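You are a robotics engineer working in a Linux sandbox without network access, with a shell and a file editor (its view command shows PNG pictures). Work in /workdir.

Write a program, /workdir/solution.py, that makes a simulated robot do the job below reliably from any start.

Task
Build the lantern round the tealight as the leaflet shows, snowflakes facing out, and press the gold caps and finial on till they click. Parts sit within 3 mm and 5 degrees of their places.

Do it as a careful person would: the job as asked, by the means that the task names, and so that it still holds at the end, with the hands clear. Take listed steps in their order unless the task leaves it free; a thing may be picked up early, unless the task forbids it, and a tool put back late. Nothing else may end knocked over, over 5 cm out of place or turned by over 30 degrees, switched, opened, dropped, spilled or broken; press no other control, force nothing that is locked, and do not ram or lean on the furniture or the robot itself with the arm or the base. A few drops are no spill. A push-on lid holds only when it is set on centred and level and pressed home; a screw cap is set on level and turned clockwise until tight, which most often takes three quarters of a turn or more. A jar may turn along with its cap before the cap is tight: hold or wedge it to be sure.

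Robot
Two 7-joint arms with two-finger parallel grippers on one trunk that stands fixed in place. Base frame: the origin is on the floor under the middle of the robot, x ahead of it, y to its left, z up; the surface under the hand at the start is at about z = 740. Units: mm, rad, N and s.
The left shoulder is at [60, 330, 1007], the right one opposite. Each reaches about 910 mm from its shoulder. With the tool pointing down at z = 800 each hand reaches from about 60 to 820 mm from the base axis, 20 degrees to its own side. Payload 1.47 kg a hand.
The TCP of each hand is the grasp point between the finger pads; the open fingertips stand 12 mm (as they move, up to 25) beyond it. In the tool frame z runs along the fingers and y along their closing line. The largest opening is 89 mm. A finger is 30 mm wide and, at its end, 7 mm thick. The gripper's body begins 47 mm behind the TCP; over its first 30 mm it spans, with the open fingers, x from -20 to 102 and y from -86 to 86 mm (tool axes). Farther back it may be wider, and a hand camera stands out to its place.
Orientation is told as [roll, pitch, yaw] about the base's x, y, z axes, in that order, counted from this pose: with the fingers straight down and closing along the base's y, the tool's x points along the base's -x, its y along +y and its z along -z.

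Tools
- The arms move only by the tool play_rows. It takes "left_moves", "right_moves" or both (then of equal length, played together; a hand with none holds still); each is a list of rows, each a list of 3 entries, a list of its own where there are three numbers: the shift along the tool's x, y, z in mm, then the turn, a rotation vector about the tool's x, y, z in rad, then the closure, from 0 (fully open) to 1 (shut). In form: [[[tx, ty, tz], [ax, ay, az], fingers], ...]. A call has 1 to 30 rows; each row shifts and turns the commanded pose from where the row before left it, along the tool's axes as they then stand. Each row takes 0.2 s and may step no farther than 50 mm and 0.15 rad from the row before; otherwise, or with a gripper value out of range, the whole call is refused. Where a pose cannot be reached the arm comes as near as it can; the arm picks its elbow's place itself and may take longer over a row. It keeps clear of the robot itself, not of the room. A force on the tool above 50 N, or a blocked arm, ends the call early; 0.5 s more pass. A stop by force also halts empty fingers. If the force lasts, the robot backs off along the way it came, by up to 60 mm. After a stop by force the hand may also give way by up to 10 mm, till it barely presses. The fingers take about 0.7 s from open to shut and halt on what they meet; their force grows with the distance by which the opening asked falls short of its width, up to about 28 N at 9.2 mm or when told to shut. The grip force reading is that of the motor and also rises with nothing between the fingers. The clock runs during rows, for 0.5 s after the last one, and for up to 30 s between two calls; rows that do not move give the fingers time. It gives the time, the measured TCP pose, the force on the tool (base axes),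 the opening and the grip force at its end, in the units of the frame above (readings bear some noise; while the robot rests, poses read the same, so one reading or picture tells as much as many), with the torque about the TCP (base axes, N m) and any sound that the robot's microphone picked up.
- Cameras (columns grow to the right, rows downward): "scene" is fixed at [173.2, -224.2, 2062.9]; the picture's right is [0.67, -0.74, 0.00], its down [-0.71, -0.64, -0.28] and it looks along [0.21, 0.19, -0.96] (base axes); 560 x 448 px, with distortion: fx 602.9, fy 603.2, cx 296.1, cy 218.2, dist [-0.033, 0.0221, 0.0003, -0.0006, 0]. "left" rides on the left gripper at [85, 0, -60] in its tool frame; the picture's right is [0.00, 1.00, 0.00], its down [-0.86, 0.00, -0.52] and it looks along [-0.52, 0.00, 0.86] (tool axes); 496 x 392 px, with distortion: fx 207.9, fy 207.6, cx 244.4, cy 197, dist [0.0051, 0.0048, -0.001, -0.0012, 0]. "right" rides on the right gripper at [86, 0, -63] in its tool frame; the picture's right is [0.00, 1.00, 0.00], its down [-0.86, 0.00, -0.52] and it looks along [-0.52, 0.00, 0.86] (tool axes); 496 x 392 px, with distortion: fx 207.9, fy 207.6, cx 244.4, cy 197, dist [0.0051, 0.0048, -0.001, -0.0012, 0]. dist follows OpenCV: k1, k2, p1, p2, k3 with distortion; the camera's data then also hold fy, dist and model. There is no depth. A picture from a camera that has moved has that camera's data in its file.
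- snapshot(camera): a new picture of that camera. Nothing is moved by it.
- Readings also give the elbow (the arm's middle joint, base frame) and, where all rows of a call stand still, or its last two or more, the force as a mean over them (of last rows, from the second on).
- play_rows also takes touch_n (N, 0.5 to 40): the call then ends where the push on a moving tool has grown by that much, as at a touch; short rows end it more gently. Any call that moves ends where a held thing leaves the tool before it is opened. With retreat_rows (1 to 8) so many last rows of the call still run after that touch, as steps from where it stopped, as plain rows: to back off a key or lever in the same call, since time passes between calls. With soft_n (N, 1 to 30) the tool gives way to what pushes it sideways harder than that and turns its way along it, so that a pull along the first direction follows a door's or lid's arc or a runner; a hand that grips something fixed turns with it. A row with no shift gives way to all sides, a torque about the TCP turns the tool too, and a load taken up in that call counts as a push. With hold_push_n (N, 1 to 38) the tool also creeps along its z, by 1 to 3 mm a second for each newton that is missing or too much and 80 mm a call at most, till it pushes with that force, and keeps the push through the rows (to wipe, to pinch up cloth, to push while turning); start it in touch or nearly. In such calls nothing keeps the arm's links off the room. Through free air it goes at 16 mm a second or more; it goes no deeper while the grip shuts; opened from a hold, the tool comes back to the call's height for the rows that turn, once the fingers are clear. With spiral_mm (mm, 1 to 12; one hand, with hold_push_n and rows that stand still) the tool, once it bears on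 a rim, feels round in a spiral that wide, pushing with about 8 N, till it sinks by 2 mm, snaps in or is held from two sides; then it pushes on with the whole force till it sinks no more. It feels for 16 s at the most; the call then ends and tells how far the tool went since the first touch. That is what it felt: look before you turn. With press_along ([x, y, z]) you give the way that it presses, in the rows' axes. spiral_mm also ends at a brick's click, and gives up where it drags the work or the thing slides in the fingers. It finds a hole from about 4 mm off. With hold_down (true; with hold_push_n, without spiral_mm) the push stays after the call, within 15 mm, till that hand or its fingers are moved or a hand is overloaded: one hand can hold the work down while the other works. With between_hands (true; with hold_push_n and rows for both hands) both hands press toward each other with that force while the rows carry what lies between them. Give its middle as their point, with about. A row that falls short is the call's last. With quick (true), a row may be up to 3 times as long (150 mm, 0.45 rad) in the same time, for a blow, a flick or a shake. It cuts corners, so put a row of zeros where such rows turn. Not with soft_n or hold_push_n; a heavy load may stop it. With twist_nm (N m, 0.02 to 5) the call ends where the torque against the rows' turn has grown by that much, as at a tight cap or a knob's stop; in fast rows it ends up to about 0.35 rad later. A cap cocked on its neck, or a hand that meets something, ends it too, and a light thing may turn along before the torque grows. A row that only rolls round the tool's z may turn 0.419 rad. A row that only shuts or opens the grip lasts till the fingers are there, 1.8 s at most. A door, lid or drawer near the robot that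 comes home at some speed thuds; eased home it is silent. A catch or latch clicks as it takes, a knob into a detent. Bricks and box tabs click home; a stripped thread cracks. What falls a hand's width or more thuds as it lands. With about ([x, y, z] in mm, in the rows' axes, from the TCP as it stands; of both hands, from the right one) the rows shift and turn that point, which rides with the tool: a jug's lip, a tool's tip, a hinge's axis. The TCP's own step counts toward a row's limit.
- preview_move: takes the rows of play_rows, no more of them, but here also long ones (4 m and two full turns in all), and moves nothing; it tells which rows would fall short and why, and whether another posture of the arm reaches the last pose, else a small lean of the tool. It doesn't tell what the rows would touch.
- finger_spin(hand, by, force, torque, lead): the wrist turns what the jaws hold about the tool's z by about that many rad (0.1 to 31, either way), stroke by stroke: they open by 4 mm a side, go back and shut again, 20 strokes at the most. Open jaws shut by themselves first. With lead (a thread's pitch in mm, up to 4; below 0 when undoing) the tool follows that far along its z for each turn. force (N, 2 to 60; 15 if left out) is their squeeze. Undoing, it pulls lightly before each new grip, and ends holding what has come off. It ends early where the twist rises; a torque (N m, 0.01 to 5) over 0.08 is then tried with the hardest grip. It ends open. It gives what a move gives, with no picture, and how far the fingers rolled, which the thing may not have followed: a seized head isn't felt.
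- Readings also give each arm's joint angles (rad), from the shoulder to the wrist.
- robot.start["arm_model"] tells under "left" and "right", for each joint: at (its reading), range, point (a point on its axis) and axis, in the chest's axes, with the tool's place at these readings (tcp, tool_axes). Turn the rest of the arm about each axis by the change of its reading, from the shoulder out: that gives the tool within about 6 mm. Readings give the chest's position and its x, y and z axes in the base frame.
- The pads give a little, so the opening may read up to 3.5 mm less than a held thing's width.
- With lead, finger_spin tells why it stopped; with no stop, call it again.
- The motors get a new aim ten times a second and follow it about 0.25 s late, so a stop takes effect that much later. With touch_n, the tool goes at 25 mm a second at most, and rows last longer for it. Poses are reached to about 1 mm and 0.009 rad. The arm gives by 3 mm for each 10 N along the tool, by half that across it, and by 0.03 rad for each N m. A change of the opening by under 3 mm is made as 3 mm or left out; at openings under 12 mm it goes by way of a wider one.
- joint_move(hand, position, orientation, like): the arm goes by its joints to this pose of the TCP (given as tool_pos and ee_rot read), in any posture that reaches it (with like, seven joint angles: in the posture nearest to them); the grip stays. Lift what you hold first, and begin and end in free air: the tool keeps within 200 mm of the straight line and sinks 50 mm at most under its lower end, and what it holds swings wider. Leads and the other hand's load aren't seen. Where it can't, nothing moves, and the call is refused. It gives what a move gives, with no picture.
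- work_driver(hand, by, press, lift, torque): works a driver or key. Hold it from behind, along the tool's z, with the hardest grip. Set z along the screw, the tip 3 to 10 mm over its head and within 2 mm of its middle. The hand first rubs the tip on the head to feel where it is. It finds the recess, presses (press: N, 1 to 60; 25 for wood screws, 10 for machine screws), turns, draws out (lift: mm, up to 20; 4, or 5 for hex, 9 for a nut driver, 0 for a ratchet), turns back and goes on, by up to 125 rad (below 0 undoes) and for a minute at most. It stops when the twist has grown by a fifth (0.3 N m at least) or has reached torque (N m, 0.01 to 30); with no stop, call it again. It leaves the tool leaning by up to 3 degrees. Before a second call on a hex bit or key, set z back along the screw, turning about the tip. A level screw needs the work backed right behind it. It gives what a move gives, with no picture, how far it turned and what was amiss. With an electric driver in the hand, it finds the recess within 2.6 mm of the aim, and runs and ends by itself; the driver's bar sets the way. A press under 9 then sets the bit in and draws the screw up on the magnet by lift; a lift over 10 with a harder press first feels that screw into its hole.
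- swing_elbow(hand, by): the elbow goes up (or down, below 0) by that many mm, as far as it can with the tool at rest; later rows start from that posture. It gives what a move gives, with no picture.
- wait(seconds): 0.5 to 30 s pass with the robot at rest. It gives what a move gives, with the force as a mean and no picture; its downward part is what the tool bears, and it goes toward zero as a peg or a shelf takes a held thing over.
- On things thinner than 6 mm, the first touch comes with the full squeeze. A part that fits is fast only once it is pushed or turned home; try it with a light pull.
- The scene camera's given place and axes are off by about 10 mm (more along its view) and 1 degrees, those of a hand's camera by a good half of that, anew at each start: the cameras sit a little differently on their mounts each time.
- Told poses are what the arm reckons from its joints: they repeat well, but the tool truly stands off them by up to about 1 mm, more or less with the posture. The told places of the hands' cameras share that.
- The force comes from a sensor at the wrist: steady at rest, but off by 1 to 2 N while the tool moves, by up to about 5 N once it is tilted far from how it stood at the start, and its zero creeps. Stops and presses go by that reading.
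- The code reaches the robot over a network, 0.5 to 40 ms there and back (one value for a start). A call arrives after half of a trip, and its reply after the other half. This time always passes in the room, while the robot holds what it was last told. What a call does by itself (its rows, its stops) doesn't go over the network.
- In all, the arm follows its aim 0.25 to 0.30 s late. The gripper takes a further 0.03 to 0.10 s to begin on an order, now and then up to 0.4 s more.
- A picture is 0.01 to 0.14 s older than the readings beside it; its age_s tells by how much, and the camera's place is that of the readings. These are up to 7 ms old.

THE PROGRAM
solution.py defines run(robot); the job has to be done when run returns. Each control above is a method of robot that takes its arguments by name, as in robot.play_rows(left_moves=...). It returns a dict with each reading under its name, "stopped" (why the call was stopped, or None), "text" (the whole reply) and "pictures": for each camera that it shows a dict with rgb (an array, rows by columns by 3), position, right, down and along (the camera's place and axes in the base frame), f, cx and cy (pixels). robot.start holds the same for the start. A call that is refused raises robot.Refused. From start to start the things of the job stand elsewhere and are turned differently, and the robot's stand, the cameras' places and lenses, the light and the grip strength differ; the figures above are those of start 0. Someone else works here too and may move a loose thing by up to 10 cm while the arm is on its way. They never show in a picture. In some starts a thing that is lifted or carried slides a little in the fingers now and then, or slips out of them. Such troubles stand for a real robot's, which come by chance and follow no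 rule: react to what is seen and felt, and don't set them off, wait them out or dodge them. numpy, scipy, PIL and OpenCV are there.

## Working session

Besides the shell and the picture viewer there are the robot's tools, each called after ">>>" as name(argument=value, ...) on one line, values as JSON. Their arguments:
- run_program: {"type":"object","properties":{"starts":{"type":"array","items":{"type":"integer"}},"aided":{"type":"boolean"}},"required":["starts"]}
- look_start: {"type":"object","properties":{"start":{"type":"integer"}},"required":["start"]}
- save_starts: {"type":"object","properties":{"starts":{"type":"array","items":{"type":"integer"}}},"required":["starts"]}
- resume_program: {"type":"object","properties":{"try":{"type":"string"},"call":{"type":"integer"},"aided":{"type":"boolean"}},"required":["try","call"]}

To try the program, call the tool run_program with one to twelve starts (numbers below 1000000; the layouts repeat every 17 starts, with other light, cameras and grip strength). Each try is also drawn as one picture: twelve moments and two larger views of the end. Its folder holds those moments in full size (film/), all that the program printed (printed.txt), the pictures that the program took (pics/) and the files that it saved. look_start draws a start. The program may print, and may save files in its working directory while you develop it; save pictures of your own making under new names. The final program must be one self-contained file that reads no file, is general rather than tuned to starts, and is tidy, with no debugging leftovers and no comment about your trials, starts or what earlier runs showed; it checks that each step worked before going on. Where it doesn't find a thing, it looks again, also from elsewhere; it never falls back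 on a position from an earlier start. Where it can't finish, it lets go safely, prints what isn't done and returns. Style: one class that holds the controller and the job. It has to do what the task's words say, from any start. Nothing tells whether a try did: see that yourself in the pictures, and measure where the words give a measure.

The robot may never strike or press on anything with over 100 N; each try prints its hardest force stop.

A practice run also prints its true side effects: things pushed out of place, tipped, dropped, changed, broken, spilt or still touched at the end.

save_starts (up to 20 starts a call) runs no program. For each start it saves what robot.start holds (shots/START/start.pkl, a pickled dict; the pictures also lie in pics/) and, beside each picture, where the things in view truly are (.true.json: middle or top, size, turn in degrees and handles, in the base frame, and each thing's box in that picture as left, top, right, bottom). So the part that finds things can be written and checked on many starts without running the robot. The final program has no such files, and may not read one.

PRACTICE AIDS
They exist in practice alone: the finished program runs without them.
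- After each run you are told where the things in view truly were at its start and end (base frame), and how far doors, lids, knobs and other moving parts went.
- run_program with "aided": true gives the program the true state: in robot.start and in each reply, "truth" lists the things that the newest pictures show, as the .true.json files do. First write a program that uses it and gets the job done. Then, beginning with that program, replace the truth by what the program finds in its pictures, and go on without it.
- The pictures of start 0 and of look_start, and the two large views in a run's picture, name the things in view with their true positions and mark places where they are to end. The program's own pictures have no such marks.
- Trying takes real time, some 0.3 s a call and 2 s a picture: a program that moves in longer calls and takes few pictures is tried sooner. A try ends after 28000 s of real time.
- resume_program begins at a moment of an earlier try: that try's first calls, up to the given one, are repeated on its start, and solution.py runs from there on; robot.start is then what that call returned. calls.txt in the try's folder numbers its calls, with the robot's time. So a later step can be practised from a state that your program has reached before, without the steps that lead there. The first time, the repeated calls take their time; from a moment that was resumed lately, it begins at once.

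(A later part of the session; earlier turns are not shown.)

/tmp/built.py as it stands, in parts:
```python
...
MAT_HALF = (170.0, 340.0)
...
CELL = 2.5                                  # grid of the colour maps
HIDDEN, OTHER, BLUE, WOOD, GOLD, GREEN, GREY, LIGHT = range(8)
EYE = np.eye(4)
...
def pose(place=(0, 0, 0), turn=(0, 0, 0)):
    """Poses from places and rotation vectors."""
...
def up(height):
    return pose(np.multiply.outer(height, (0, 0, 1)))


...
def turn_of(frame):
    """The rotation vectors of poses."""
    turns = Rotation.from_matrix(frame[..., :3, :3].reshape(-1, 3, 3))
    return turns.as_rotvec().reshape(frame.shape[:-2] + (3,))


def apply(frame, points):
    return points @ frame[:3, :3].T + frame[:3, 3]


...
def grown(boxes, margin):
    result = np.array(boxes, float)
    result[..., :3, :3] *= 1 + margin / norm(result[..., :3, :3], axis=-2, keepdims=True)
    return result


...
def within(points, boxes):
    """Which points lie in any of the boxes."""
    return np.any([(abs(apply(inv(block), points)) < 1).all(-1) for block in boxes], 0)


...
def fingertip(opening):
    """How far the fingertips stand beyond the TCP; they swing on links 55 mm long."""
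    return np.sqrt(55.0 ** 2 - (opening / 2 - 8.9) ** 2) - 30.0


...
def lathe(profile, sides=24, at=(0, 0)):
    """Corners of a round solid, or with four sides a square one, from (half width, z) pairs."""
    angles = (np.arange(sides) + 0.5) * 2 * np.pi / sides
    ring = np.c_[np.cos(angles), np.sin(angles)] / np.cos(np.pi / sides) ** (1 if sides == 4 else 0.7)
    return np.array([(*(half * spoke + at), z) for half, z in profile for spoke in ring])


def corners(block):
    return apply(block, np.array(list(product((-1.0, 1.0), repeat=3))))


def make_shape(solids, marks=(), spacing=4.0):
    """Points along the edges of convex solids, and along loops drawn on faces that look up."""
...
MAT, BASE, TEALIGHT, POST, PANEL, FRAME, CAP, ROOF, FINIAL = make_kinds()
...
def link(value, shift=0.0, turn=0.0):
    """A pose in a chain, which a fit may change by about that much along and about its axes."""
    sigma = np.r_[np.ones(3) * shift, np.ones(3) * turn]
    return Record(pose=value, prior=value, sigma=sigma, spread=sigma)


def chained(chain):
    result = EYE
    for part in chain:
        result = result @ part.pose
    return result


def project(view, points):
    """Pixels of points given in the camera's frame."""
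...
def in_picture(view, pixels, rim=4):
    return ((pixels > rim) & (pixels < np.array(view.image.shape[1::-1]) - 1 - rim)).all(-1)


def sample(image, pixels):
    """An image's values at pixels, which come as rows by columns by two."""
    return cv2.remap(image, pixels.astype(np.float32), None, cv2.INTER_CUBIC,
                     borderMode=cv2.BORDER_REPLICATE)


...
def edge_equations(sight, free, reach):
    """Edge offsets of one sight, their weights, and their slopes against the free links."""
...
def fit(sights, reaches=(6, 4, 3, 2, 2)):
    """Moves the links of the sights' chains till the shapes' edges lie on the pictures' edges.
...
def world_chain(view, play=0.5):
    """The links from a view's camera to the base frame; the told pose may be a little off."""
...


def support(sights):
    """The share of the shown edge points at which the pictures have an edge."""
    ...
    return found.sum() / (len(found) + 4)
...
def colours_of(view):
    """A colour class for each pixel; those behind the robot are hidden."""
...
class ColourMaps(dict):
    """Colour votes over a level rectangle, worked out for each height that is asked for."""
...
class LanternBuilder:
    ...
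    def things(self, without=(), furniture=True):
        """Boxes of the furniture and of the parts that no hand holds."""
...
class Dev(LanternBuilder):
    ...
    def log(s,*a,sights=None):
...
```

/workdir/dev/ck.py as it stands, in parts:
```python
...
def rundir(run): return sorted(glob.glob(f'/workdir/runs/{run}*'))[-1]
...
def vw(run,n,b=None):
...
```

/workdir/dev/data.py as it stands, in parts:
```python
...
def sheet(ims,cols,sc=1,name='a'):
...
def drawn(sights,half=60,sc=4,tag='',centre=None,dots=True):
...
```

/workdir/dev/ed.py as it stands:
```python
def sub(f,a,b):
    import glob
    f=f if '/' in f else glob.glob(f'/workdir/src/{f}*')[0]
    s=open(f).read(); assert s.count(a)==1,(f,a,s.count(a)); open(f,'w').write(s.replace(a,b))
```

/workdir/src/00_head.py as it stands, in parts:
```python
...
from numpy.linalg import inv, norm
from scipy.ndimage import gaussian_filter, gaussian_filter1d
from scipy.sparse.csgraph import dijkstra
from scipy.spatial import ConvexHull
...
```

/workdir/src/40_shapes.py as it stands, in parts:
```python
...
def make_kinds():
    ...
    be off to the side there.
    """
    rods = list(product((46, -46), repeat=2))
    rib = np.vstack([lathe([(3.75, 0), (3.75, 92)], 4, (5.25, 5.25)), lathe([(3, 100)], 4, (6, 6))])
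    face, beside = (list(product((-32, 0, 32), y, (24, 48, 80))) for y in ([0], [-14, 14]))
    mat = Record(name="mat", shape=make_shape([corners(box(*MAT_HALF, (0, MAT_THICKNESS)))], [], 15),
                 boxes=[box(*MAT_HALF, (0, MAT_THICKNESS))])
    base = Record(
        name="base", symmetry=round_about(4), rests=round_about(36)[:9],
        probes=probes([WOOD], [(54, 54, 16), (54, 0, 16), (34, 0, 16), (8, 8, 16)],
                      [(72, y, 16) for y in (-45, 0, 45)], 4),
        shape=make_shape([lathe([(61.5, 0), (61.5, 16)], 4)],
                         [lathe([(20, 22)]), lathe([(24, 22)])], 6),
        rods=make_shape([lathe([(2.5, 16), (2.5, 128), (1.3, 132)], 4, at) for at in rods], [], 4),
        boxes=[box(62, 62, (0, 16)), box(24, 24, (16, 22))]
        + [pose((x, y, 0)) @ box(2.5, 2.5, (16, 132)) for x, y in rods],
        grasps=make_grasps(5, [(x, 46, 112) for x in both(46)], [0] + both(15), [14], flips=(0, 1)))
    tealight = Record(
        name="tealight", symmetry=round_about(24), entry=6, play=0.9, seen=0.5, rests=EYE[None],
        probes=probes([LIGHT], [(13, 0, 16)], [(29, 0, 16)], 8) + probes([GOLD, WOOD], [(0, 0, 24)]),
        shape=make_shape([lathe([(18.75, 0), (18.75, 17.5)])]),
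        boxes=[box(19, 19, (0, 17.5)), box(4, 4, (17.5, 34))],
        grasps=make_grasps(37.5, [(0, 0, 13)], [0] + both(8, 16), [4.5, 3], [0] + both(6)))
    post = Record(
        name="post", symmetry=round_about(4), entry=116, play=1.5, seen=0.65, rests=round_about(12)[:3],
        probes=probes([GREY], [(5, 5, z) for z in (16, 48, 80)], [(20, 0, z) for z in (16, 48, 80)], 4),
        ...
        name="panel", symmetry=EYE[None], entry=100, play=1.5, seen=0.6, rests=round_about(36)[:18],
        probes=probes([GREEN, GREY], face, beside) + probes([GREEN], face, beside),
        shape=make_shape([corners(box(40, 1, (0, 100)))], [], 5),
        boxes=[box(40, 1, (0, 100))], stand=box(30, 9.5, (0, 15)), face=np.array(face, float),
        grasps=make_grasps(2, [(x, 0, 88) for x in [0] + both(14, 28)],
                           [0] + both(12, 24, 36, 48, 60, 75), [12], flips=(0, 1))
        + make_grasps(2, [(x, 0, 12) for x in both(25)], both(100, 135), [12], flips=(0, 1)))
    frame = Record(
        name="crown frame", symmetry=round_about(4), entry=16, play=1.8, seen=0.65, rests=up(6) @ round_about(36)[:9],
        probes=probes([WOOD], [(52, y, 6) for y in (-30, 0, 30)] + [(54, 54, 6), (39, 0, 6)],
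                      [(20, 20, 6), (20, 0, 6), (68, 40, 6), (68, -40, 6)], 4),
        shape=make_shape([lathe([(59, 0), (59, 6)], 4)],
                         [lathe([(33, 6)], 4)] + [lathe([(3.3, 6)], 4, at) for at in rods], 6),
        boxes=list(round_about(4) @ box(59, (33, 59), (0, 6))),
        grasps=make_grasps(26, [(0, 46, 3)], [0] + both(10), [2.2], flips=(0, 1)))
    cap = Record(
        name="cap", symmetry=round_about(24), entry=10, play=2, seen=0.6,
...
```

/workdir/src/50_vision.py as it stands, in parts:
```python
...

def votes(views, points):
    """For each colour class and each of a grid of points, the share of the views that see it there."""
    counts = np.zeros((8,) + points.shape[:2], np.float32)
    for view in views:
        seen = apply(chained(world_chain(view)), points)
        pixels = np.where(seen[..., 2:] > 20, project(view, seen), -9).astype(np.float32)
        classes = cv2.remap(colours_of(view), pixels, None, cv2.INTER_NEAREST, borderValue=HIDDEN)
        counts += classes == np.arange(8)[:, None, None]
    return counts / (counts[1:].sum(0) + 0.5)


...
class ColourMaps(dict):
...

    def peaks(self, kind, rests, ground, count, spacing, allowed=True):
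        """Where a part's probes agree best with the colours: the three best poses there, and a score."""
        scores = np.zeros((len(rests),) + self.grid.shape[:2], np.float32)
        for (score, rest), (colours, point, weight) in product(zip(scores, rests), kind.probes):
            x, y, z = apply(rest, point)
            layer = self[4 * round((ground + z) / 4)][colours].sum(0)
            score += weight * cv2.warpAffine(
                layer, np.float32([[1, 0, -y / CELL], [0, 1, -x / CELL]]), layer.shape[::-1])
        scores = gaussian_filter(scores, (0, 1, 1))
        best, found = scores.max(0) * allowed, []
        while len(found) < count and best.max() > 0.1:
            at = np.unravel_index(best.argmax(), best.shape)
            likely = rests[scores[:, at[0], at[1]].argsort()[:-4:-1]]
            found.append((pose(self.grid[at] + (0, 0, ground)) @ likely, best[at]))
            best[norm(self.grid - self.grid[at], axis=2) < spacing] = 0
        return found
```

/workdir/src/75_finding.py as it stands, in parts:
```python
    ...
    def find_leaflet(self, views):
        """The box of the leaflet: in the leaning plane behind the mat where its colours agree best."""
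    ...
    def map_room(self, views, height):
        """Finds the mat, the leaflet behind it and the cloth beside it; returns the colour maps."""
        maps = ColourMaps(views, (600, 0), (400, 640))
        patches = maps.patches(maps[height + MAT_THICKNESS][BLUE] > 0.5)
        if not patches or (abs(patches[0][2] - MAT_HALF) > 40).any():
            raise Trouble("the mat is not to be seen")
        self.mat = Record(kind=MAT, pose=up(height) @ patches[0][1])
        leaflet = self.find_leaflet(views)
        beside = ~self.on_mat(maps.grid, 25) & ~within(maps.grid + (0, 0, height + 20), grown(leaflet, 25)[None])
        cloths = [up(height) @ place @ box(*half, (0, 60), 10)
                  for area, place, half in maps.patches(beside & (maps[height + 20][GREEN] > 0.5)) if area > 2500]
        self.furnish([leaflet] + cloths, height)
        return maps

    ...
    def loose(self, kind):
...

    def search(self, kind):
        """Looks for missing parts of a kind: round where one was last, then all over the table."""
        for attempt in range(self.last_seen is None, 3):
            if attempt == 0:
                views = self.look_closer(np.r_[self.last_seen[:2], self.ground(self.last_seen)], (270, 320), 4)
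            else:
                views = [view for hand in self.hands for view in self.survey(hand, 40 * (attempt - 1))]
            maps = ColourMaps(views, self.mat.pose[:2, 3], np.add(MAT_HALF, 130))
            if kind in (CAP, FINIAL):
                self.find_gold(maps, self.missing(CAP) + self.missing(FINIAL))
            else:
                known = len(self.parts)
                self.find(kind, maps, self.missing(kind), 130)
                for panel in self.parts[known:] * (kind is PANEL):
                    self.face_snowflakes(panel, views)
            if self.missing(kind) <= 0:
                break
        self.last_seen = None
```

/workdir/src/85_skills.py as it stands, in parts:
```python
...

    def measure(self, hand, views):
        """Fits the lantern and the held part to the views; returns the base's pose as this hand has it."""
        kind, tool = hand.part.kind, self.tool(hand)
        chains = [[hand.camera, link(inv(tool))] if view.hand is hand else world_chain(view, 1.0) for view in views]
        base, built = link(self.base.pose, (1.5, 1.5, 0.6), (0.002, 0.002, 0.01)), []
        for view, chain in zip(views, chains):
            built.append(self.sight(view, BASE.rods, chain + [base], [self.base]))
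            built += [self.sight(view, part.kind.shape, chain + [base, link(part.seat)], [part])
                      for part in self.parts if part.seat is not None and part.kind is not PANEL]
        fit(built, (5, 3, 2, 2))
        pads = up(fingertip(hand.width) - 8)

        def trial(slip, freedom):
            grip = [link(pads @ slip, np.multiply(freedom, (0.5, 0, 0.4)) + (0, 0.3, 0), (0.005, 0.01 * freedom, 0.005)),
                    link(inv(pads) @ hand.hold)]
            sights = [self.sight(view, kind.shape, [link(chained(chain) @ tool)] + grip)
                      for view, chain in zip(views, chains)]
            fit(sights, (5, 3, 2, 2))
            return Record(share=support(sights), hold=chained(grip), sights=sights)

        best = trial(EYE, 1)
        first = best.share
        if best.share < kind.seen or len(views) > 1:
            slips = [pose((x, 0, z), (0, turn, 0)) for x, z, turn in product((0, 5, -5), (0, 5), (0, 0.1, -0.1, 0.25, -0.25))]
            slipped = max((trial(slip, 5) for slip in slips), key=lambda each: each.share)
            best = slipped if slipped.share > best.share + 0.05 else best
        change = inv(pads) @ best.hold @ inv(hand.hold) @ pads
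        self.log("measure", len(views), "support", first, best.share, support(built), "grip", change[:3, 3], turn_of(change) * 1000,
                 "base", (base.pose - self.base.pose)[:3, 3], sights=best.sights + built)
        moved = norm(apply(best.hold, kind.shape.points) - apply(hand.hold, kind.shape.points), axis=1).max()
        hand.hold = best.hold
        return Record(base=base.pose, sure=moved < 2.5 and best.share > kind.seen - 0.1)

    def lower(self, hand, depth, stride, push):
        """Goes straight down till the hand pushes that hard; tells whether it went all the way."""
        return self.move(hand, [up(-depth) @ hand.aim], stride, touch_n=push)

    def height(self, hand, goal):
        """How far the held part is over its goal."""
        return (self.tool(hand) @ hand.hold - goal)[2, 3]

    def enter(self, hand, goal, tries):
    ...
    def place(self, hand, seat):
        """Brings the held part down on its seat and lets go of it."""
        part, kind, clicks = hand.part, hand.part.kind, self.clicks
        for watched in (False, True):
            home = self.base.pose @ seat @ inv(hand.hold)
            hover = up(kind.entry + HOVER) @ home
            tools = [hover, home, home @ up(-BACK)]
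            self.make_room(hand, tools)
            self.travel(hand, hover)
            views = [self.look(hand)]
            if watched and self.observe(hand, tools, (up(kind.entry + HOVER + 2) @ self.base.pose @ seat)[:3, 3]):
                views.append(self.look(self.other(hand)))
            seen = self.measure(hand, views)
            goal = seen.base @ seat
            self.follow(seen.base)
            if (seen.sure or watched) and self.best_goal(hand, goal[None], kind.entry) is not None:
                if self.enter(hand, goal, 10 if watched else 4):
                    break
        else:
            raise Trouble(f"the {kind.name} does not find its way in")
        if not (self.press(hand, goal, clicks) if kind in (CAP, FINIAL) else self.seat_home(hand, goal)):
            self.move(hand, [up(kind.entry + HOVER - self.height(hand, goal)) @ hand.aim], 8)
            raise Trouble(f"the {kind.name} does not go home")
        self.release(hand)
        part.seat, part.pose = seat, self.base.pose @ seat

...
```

View /workdir/pics/a.png

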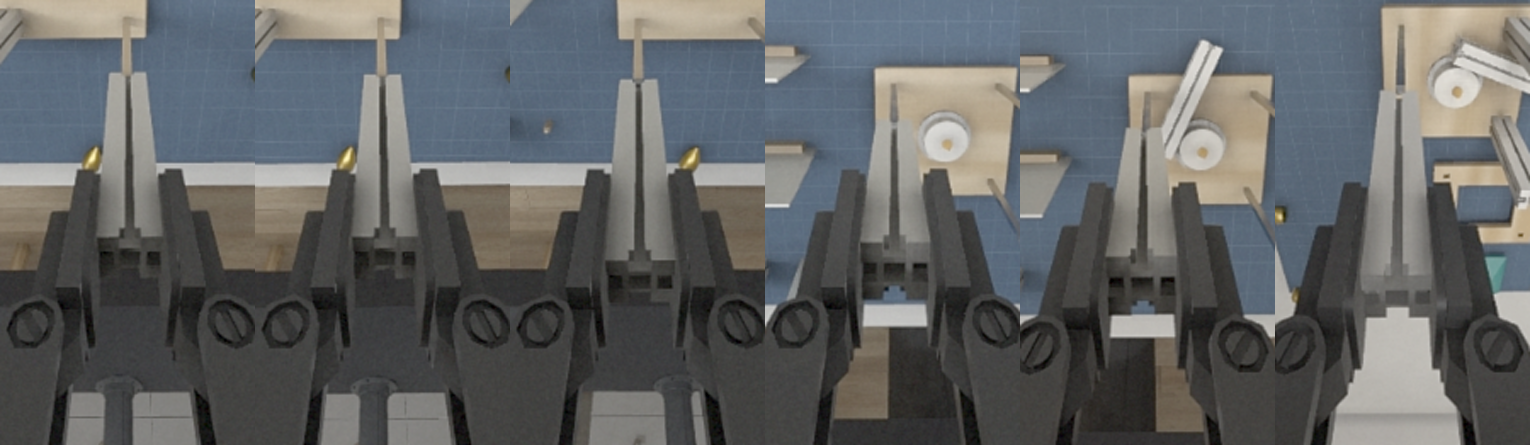

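```bash
cd /workdir/dev
cat > e1.py <<'E'
from ed import sub
s=open('/workdir/src/85_skills.py').read()
a=s.index('        pads = up(fingertip(hand.width) - 8)'); b=s.index('    def lower(')
s=s[:a]+'''        pads = up(fingertip(hand.width) - 8)
        sights = [self.sight(view, kind.shape, [link(chained(chain) @ tool)]) for view, chain in zip(views, chains)]

        def trial(hold, freedom, reaches):
            grip = [link(pads, (0.5 * freedom, 0.3, 0.4 * freedom), (0.005, 0.01 * freedom, 0.005)),
                    link(inv(pads) @ hold)]
            for sight in sights:
                sight.chain[1:] = grip
            fit(sights, reaches)
            return Record(share=support(sights), hold=chained(grip))

        slips = [pads @ pose((x, 0, z), (0, turn, 0)) @ inv(pads) @ hand.hold
                 for x, z, turn in product((0, 4, -4, 8, -8), (0, 4, 8, 12), (0, 0.1, -0.1, 0.25, -0.25))
                 if turn == 0 or abs(x) + z < 9]
        slipped = max((trial(slip, 4, (5, 3)) for slip in slips), key=lambda each: each.share)
        slipped, best = trial(slipped.hold, 2, (3, 2, 2)), trial(hand.hold, 1, (5, 3, 2, 2))
        first = best.share
        if slipped.share > best.share + 0.07:
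            best = slipped
        change = inv(pads) @ best.hold @ inv(hand.hold) @ pads
        other = inv(pads) @ slipped.hold @ inv(hand.hold) @ pads
        trial(best.hold, 0.01, (2,))
        self.log("measure", len(views), first, slipped.share, support(built), "SLID" * (best is slipped), "grip", change[::2, 3], round(turn_of(change)[1] * 1000),
                 "alt", other[::2, 3], round(turn_of(other)[1] * 1000), "base", (base.pose - self.base.pose)[:3, 3], sights=sights + built)
        moved = norm(apply(best.hold, kind.shape.points) - apply(hand.hold, kind.shape.points), axis=1).max()
        sure = moved < 2.5 and best.share > kind.seen - 0.1
        if sure or final:
            hand.hold = best.hold
        return Record(base=base.pose, sure=sure)

'''+s[b:]
s=s.replace('def measure(self, hand, views):','def measure(self, hand, views, final=True):').replace('seen = self.measure(hand, views)','seen = self.measure(hand, views, watched)')
open('/workdir/src/85_skills.py','w').write(s)
sub('50','''    def peaks(self''','''    def strays(self, kind, table, solid, count):
        """Poses, turned anyhow, in which a part agrees best with the colours outside the solid boxes."""
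        heights, chance = table + np.arange(0, 200, 4), np.random.default_rng(0)
        volume = np.array([self[height][kind.colours].sum(0) / len(set(kind.colours)) ** 0 for height in heights])
        corner, cell = self.grid[0, 0] + (0, 0, table), np.array([CELL, CELL, 4])
        volume = np.minimum(volume, 1).transpose(1, 2, 0)
        places = corner + np.argwhere(volume > 0.5) * cell
        free = ~within(places, solid)
        volume[tuple(np.argwhere(volume > 0.5)[~free].T)] = 0
        inside, around = (np.concatenate([apply(block, chance.uniform(-share, share, (400, 3))) for block in boxes])
                          for boxes, share in ((kind.boxes, 0.75), (grown(kind.boxes, 11), 1)))
        around = around[~within(around, grown(kind.boxes, 4))]
        points = np.concatenate([chance.choice(inside, 60), chance.choice(around, 60)]) - kind.middle

        def scores(poses):
            at = ((poses[:, :3, :3] @ points.T + poses[:, :3, 3:]).transpose(1, 0, 2) - corner[:, None, None])
            values = map_coordinates(volume, at / cell[:, None, None], order=1)
            sunk = np.maximum(0, -at[2, :, :60]).mean(1)
            return values[:, :60].mean(1) - 0.8 * values[:, 60:].mean(1) - sunk / 10

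        if not free.any():
            return []
        poses = pose(chance.choice(places[free], 30000), Rotation.random(30000, random_state=0).as_rotvec())
        poses = poses[scores(poses).argsort()[-150:]]
        for spread in np.geomspace(8, 1, 14):
            steps = chance.normal(size=(2, len(poses), 20, 3)) * spread * (np.arange(20) > 0)[:, None]
            tried = poses[:, None] @ pose(steps[0], steps[1] / 40)
            best = scores(tried.reshape(-1, 4, 4)).reshape(-1, 20)
            poses, best = tried[np.arange(len(poses)), best.argmax(1)], best.max(1)
        found = []
        while len(found) < count and best.max() > 0.15:
            near = np.flatnonzero(norm(poses[:, :3, 3] - poses[best.argmax(), :3, 3], axis=1) < 25)
            found.append((poses[near[best[near].argsort()[:-7:-1]]] @ pose(-kind.middle), best.max()))
            best[near] = 0
        return found

    def peaks(self''')
sub('00','gaussian_filter1d\n','gaussian_filter1d, map_coordinates\n')
for k,c in (('tealight','[LIGHT]'),('post','[GREY, LIGHT]'),('panel','[GREEN, GREY, LIGHT]'),('crown frame','[WOOD]'),('cap','[GOLD]'),('roof','[GREEN]'),('finial','[GOLD]')):
    sub('40',f'name="{k}", ',f'name="{k}", colours={c}, ')
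sub('75','''    def search(self''','''    def mask_known(self, views, kind):
        """Hides, in the views' colours, the known parts that look like this kind."""
        for view, part in product(views, self.parts):
            if set(kind.colours) & set(getattr(part.kind, "colours", ())):
                for block in chained(world_chain(view)) @ part.pose @ grown(part.kind.boxes, 1.5):
                    if corners(block)[:, 2].min() > 20:
                        hull = cv2.convexHull(np.int32(project(view, corners(block)).round()))
                        cv2.fillConvexPoly(colours_of(view), hull, HIDDEN)

    def search(self''')
E
python e1.py; grep -n snap ../runs/020_start13/trace.txt | awk -F: '{print $2}' | awk '$1>100 && $1<150 {printf "%s ",$1}'; cat > t3.py <<'E'
from ck import *
import time
for run,n in (('020_start16',196),('020_start16',213),('020_start16',179),('020_start16',145),('020_start16',93),('020_start13',158),('020_start13',278),('020_start13',89)):
    b,v=vw(run,n); t=time.time(); b.measure(v.hand,[v])
print(time.time()-t)
ns=sorted(int(f.split('/')[-1][:-4]) for f in glob.glob(rundir('020_start13')+'/vw/*'))
ns=[n for n in ns if 102<n<149]
b,v=vw('020_start13',ns[0]); views=[vw('020_start13',n,b)[1] for n in ns]
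for vs,mid,half in ((views[:4],(704,-75),(200,200)),(views[4:12],b.mat.pose[:2,3],np.add(MAT_HALF,130))):
    t=time.time(); b.mask_known(vs,POST); maps=ColourMaps(vs,mid,half)
    F=maps.strays(POST,740,b.things(),4); print(time.time()-t)
    for P,s in F: print(apply(P[0],POST.middle),P[0][:3,2],s)
sheet([v.rgb for v in views[:4]],4,0.75)
E
python t3.py
```

```text
104 106 108 110 113 115 117 119 122 124 126 128 132 134 136 138 142 144 146 148 measure 1 0.6640625 0.8560606060606061 0.8874841972187105 SLID grip [1.  5.8] -2 alt [1.  5.8] -2 base [-0.3 -0.   0.8]
measure 1 0.676923076923077 0.8636363636363636 0.8012658227848102 SLID grip [0. 5.] -7 alt [0. 5.] -7 base [-0.7 -0.   0.3]
measure 1 0.828125 0.828125 0.7935779816513762  grip [-0.2 -0.3] 2 alt [ 0.  -0.4] 1 base [-0.5  0.4  0.8]
measure 1 0.864 0.8412698412698413 0.7924528301886793  grip [-0.2 -0.2] 3 alt [-1.4  0.9] 11 base [-0.7  0.2  0.1]
measure 1 0.7272727272727273 0.696969696969697 0.8416988416988417  grip [-0.1  0.1] 0 alt [-1.2  1.8] -14 base [ 0.4 -0.2  0.4]
measure 1 0.856 0.888 0.8254364089775561  grip [-0.1 -0.1] 5 alt [-0.4  0.1] 7 base [-0.2  0.   0.3]
measure 1 0.8671875 0.859375 0.8272727272727273  grip [-0.3 -0.3] -3 alt [-0.1 -0.5] -6 base [ 0.2 -0.7  1. ]
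measure 1 0.6666666666666666 0.8529411764705882 0.8170731707317073 SLID grip [-2.   1.1] -26 alt [-2.   1.1] -26 base [ 0.  -0.1  0.6]
0.16769123077392578
1.979733943939209
[801.9 -80.7 749. ] [ 0.  -1.   0.1] 0.7072501182556152
[ 803.5 -149.1  749.6] [-0.1  1.   0. ] 0.6944440603256226
[796.3  69.9 753.4] [-0.   1.   0.1] 0.6932035684585571
[799.3 -50.9 749.9] [-0.1  1.   0.1] 0.6926253437995911
7.009117603302002
[875.6 233.4 755.6] [-1.  -0.   0.1] 0.8184335231781006
[907.  303.2 775.1] [-0.  -0.9  0.5] 0.8137321472167969
[904.8 274.2 758.9] [ 0.  -0.9  0.4] 0.7590855059622862
[907.2 249.3 777.4] [-0.1  0.5 -0.9] 0.7489287853240967
```

View /workdir/pics/a.png

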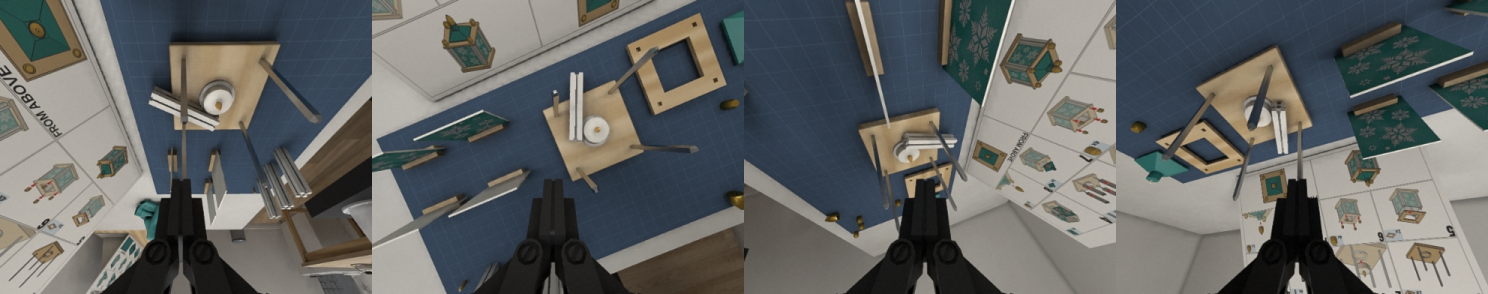

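```bash
cd /workdir/dev; cat > e1.py <<'E'
from ed import sub
s=open('/workdir/src/50_vision.py').read()
a=s.index('    def strays('); b=s.index('        inside, around = (')
s=s[:a]+'''    def strays(self, kind, table, solid, count):
        """Poses, turned anyhow, in which a part agrees best with the colours outside the solid boxes."""
        chance = np.random.default_rng(0)
        volume = np.dstack([self[table + height][kind.colours].sum(0) for height in range(0, 200, 4)])
        corner, cell = self.grid[0, 0] + (0, 0, table), np.array([CELL, CELL, 4])
        places = corner + np.argwhere(volume > 0.5) * cell
        free = ~within(places, solid)
        volume[tuple(np.argwhere(volume > 0.5)[~free].T)] = 0.3
'''+s[b:]
open('/workdir/src/50_vision.py','w').write(s)
sub('50','''def votes(''','''def silhouette(view, boxes):
    """Which pixels of a view these boxes cover."""
    mask = np.zeros(view.image.shape[:2], np.uint8)
    steps = np.array(list(product(np.linspace(-1, 1, 9), repeat=3)))
    for block in chained(world_chain(view)) @ boxes:
        points = apply(block, steps)
        points = points[points[:, 2] > 10]
        if len(points):
            pixels = (points[:, :2] / points[:, 2:] * view.focal + view.centre).round()
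            cv2.fillConvexPoly(mask, cv2.convexHull(np.int32(pixels)), 1)
    return mask > 0


def votes(''')
s=open('/workdir/src/75_finding.py').read()
a=s.index('    def mask_known('); b=s.index('    def search(')
s=s[:a]+'''    def unexplained(self, views, kind):
        """The views without the colours of the room, and of known parts that look like this kind."""
        alike = np.concatenate([self.leaflet[None]] + [grown(part.pose @ part.kind.boxes, 1.5) for part in self.parts
                                                       if set(kind.colours) & set(part.kind.colours)])
        result = []
        for view in views:
            colours = colours_of(view).copy()
            colours[~silhouette(view, grown(self.mat.pose @ MAT.boxes, -3)) & (colours == LIGHT)] = OTHER
            colours[silhouette(view, alike) & np.isin(colours, kind.colours)] = HIDDEN
            result.append(Record(**{**vars(view), "colours": colours}))
        return result

'''+s[b:]
s=s.replace('''        leaflet = self.find_leaflet(views)
''','''        self.leaflet = leaflet = self.find_leaflet(views)
''')
open('/workdir/src/75_finding.py','w').write(s)
sub('40','name="base", ','name="base", colours=[WOOD], ')
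E
python e1.py; cat > t3.py <<'E'
from ck import *
import time
ns=sorted(int(f.split('/')[-1][:-4]) for f in glob.glob(rundir('020_start13')+'/vw/*'))
ns=[n for n in ns if 102<n<149]
b,v=vw('020_start13',ns[0]); views=[vw('020_start13',n,b)[1] for n in ns]; b.leaflet=b.furniture[3]
for vs,mid,half in ((views[:4],(704,-75),(200,200)),(views[4:12],b.mat.pose[:2,3],np.add(MAT_HALF,130))):
    t=time.time(); maps=ColourMaps(b.unexplained(vs,POST),mid,half)
    F=maps.strays(POST,740,b.things(),4); print(time.time()-t)
    for P,s in F: print(apply(P[0],POST.middle),P[0][:3,2],s)
ims=[]
for run,n in (('020_start16',93),('020_start13',89),('020_start13',85),('020_start13',83)):
    b,v=vw(run,n); h=v.hand
    p=b.loose(TEALIGHT)[0]
    s=b.sight(v,TEALIGHT.shape,[h.camera,link(h.hold if h.part else inv(v.tool)@p.pose,0.001,1e-5)],[p]); fit([s],(3,2)); ims.append(drawn([s],55,3.4))
sheet(ims,4)
E
python t3.py
```

```text
1.110715389251709
[ 697.5 -102.5  783.4] [ 0.9 -0.5  0.2] 0.7160205245018005
[ 807.3 -248.4  891.8] [-0.8  0.6  0.2] 0.6775082945823669
[ 728.1 -119.9  776.7] [-0.7  0.4  0.6] 0.6740963459014893
[ 852.4 -265.8  907.3] [-0.8 -0.  -0.6] 0.636655330657959
3.0140767097473145
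[ 711.2 -108.9  778.4] [-0.9  0.5  0. ] 0.7089089155197144
[ 369.9 -582.3  753.1] [1.  0.  0.1] 0.702293872833252
[ 327.4 -582.7  796.8] [ 0.  0. -1.] 0.6942594647407532
[358.5  21.7 927.2] [-1.   0.  -0.1] 0.691957414150238
```

View /workdir/pics/a.png

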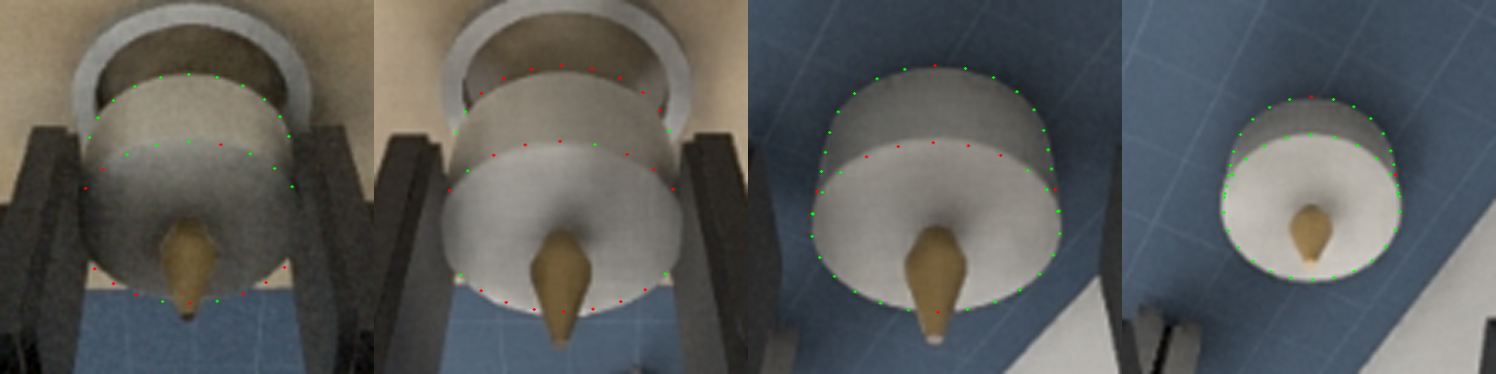

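```bash
cd /workdir/dev; cat > t3.py <<'E'
from ck import *
sets=[[vw(r,n) for n in ns] for r,ns in (('020_start16',(85,87)),('020_start13',(83,85)))]
res=[]
for rb,rt,h in product((18.3,18.6,19),(18.7,19,19.3),(16,16.5,17,17.5,18)):
    sh=make_shape([lathe([(rb,0),(rt,h)],48)]); sc=[]
    for S in sets:
        b=S[1][0]; p=b.loose(TEALIGHT)[0]; L=link(p.pose,(1,1,0.4),0.001)
        ss=[b.sight(v,sh,[v.hand.camera,link(EYE,0.3,0.001),link(inv(v.tool)),L],[p]) for _,v in S]; fit(ss,(4,3,2,2))
        e=[edge_equations(s,{},2) for s in ss]; o=np.concatenate([x[0][x[1]>0.3] for x in e]); sc.append(np.minimum(abs(o),1).mean())
    res.append((np.mean(sc),rb,rt,h))
print(np.array(sorted(res)[:6]))
ns=[104,106,108,110]; b,v=vw('020_start13',104); views=[vw('020_start13',n,b)[1] for n in ns]; ims=[]
for p in b.loose(PANEL):
    best=None
    for v in views:
        C=chained(world_chain(v)); g=np.stack(np.meshgrid(np.arange(44,-44,-.35),[1.],np.arange(104,-4,-.35),indexing='ij'),-1)[:,0].swapaxes(0,1)
        u=project(v,apply(C@p.pose,g)); eye=inv(C@p.pose)[:3,3]
        a=cv2.contourArea(np.float32([u[0,0],u[0,-1],u[-1,-1],u[-1,0]]))*(eye[1]>0)*in_picture(v,u).mean()**4
        if best is None or a>best[0]: best=(a,sample(v.rgb,u))
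    ims.append((255*(best[1]/255.)**0.6).astype(np.uint8))
sheet(ims,4)
E
python t3.py; ls ../pics | head -30
```

```text
[[ 0.2 19.  19.  16. ]
 [ 0.2 19.  19.  16.5]
 [ 0.2 18.6 19.  17. ]
 [ 0.2 18.6 18.7 16.5]
 [ 0.2 18.6 19.  16.5]
 [ 0.2 19.  19.  17. ]]
a.png
b.png
c.png
m_left0.png
m_left1.png
m_right0.png
m_right1.png
m_scene0.png
m_scene1.png
```

View /workdir/pics/a.png

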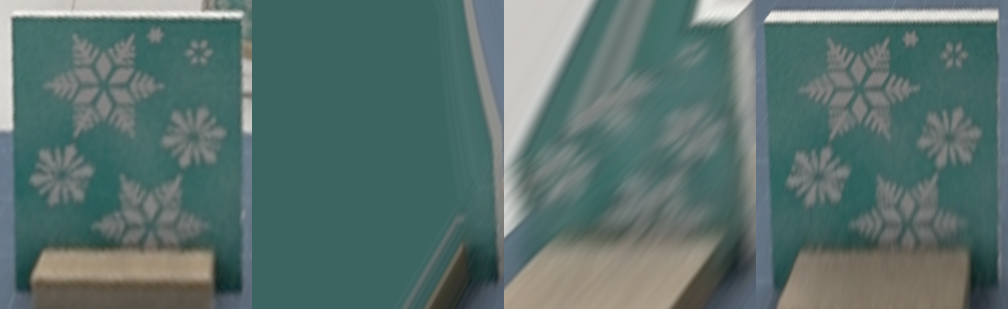

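```bash
cd /workdir; wc -l src/*.py dev/*.py; cat src/00_head.py src/10_geometry.py
```

```text
    36 src/00_head.py
   140 src/10_geometry.py
    98 src/30_arm.py
   174 src/40_shapes.py
   273 src/50_vision.py
   222 src/60_control.py
    72 src/70_seeing.py
   231 src/75_finding.py
   119 src/80_planning.py
   326 src/85_skills.py
     3 src/99_run.py
    38 dev/base.py
    15 dev/ck.py
    31 dev/collect.py
    15 dev/crop.py
    43 dev/data.py
    66 dev/devlib.py
    47 dev/e1.py
     4 dev/ed.py
     5 dev/full.py
    11 dev/kin.py
    29 dev/mock.py
     6 dev/ov.py
    38 dev/phys.py
    42 dev/plan.py
    19 dev/servo.py
    31 dev/stress.py
    16 dev/t.py
     8 dev/t1.py
    29 dev/t10.py
    23 dev/t2.py
    21 dev/t3.py
    18 dev/t4.py
    31 dev/t5.py
    21 dev/t6.py
    33 dev/t7.py
    16 dev/t8.py
    13 dev/t9.py
    22 dev/truth.py
    20 dev/view.py
    86 dev/vis.py
  2491 total
"""Builds the snowflake lantern round its tealight with two arms.

Lengths are in mm, angles in rad and forces in N. A pose is a 4 x 4 matrix, and
so is a box: its columns are its three half edges and its middle.
"""
from contextlib import suppress
from itertools import product
from types import SimpleNamespace as Record

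import cv2
import numpy as np
from numpy.linalg import inv, norm
from scipy.ndimage import gaussian_filter, gaussian_filter1d, map_coordinates
from scipy.sparse.csgraph import dijkstra
from scipy.spatial import ConvexHull
from scipy.spatial.transform import Rotation

TABLE_HEIGHT = 740.0
MAT_THICKNESS = 8.0
MAT_HALF = (170.0, 340.0)
LEAFLET_LEAN = 0.52
FAR = 690.0                                 # a base beyond this has its far wall barely in reach
WIDEST = 88.8                               # opening of a gripper
SPARE = 14.0                                # how much wider than a part the fingers come in
BACK = 50.0                                 # how far they come in along a straight line
LIFT = 30.0                                 # how far a part is first lifted straight up
HOVER = 14.0                                # how far over its entry a part is looked at
CELL = 2.5                                  # grid of the colour maps
HIDDEN, OTHER, BLUE, WOOD, GOLD, GREEN, GREY, LIGHT = range(8)
EYE = np.eye(4)
DOWN = np.diag([-1.0, 1.0, -1.0, 1.0])      # the tool at roll, pitch and yaw of zero


class Trouble(Exception):
    """A step did not work out."""


# ---------------------------------------------------------------- geometry

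def pose(place=(0, 0, 0), turn=(0, 0, 0)):
    """Poses from places and rotation vectors."""
    place, turn = np.broadcast_arrays(np.asarray(place, float), np.asarray(turn, float))
    result = np.tile(EYE, place.shape[:-1] + (1, 1))
    turns = Rotation.from_rotvec(turn.reshape(-1, 3).copy()).as_matrix()
    result[..., :3, :3] = turns.reshape(place.shape + (3,))
    result[..., :3, 3] = place
    return result


def up(height):
    return pose(np.multiply.outer(height, (0, 0, 1)))


def yawed(angle):
    return pose(turn=np.multiply.outer(angle, (0, 0, 1)))


def pitched(angle):
    return pose(turn=np.multiply.outer(angle, (0, 1, 0)))


def round_about(count):
    """That many even turns about z."""
    return yawed(np.arange(count) * 2 * np.pi / count)


def turn_of(frame):
    """The rotation vectors of poses."""
    turns = Rotation.from_matrix(frame[..., :3, :3].reshape(-1, 3, 3))
    return turns.as_rotvec().reshape(frame.shape[:-2] + (3,))


def apply(frame, points):
    return points @ frame[:3, :3].T + frame[:3, 3]


def unit(vectors):
    return vectors / np.maximum(norm(vectors, axis=-1, keepdims=True), 1e-9)


def apart(first, second):
    """Distance and angle between poses."""
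    step = inv(first) @ second
    return norm(step[..., :3, 3], axis=-1), norm(turn_of(step), axis=-1)


def between(first, second, count):
    """Poses in that many even steps from the first (left out) to the second."""
    step = inv(first) @ second
    shares = np.arange(1, count + 1)[:, None] / count
    return first @ pose(shares * step[:3, 3], shares * turn_of(step))


def box(x, y, z, margin=0.0):
    """A box from its span along each axis; a lone number is half a span about zero."""
    spans = np.array([(-s, s) if np.isscalar(s) else sorted(s) for s in (x, y, z)], float)
    result = np.diag([*((spans[:, 1] - spans[:, 0]) / 2 + margin), 1.0])
    result[:3, 3] = spans.mean(1)
    return result


def grown(boxes, margin):
    result = np.array(boxes, float)
    result[..., :3, :3] *= 1 + margin / norm(result[..., :3, :3], axis=-2, keepdims=True)
    return result


def beam(start, end, half):
    """Boxes of square section between points."""
    along = (end - start) / 2
    side = unit(np.cross(along, (0.31, 0.93, 0.2)))
    result = np.tile(EYE, along.shape[:-1] + (1, 1))
    columns = half * side, half * unit(np.cross(along, side)), along, start + along
    result[..., :3, :] = np.stack(columns, -1)
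    return result


def box_gaps(first, second, enough):
    """Gaps between pairs of boxes along their best separating axes, exact up to what is enough."""
    edges = np.concatenate([first[:, :3, :3], second[:, :3, :3]], 2)
    span = np.concatenate([edges, (first - second)[:, :3, 3:]], 2)

    def widest(axes, pairs):
        lengths = np.sqrt((axes * axes) @ np.ones(3))
        return ((abs(axes @ span[pairs]) @ (-1, -1, -1, -1, -1, -1, 1.0) - 1e-6) / (lengths + 1e-9)).max(1)

    edges = edges.swapaxes(1, 2)
    gaps = widest(edges, slice(None))
    near = np.flatnonzero(gaps < enough)
    crossed = np.cross(edges[near, :3, None], edges[near, None, 3:]).reshape(-1, 9, 3)
    gaps[near] = np.maximum(gaps[near], widest(crossed, near))
    return gaps


def clearance(moving, fixed, enough=15.0):
    """For each set of moving boxes, its least gap to the fixed ones (or to a set of its own)."""
    result = np.full(len(moving), float(enough))
    fixed = np.broadcast_to(fixed, (len(moving),) + fixed.shape[-3:])
    for at in range(0, len(moving), 200):
        a, b = moving[at:at + 200], fixed[at:at + 200]
        close = True
        for axis in range(3):
            reach_a, reach_b = (abs(boxes[..., axis, :3]).sum(-1) for boxes in (a, b))
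            close &= (abs(a[:, :, None, axis, 3] - b[:, None, :, axis, 3])
                      < reach_a[:, :, None] + reach_b[:, None] + enough)
        n, i, j = np.nonzero(close)
        np.minimum.at(result, at + n, box_gaps(a[n, i], b[n, j], enough))
    return result


def lowest(boxes):
    """The height of the lowest corner in each set of boxes."""
    return (boxes[..., 2, 3] - abs(boxes[..., 2, :3]).sum(-1)).min(-1)


def within(points, boxes):
    """Which points lie in any of the boxes."""
    return np.any([(abs(apply(inv(block), points)) < 1).all(-1) for block in boxes], 0)


def box_planes(boxes):
    """The outward face planes of boxes."""
    rows = inv(boxes)[:, :3]
    planes = np.concatenate([rows, -rows], 1) - (0, 0, 0, 1)
    return planes / norm(planes[..., :3], axis=-1, keepdims=True)


def blocked(points, eye, solids):
    """Which points lie in or behind any convex solid (given by its planes), seen from the eye."""
    near = solids[..., :3] @ points.T + solids[..., 3:] + 0.15
    far = (solids[..., :3] @ eye + solids[..., 3])[..., None] + 0.15
    crossing = near / np.where(abs(near - far) < 1e-9, 1e-9, near - far)
    enter = np.where(near > 0, np.where(far > 0, 2, crossing), 0).max(1)
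    leave = np.where((near <= 0) & (far > 0), crossing, 1).min(1)
    return (enter < leave).any(0)
```

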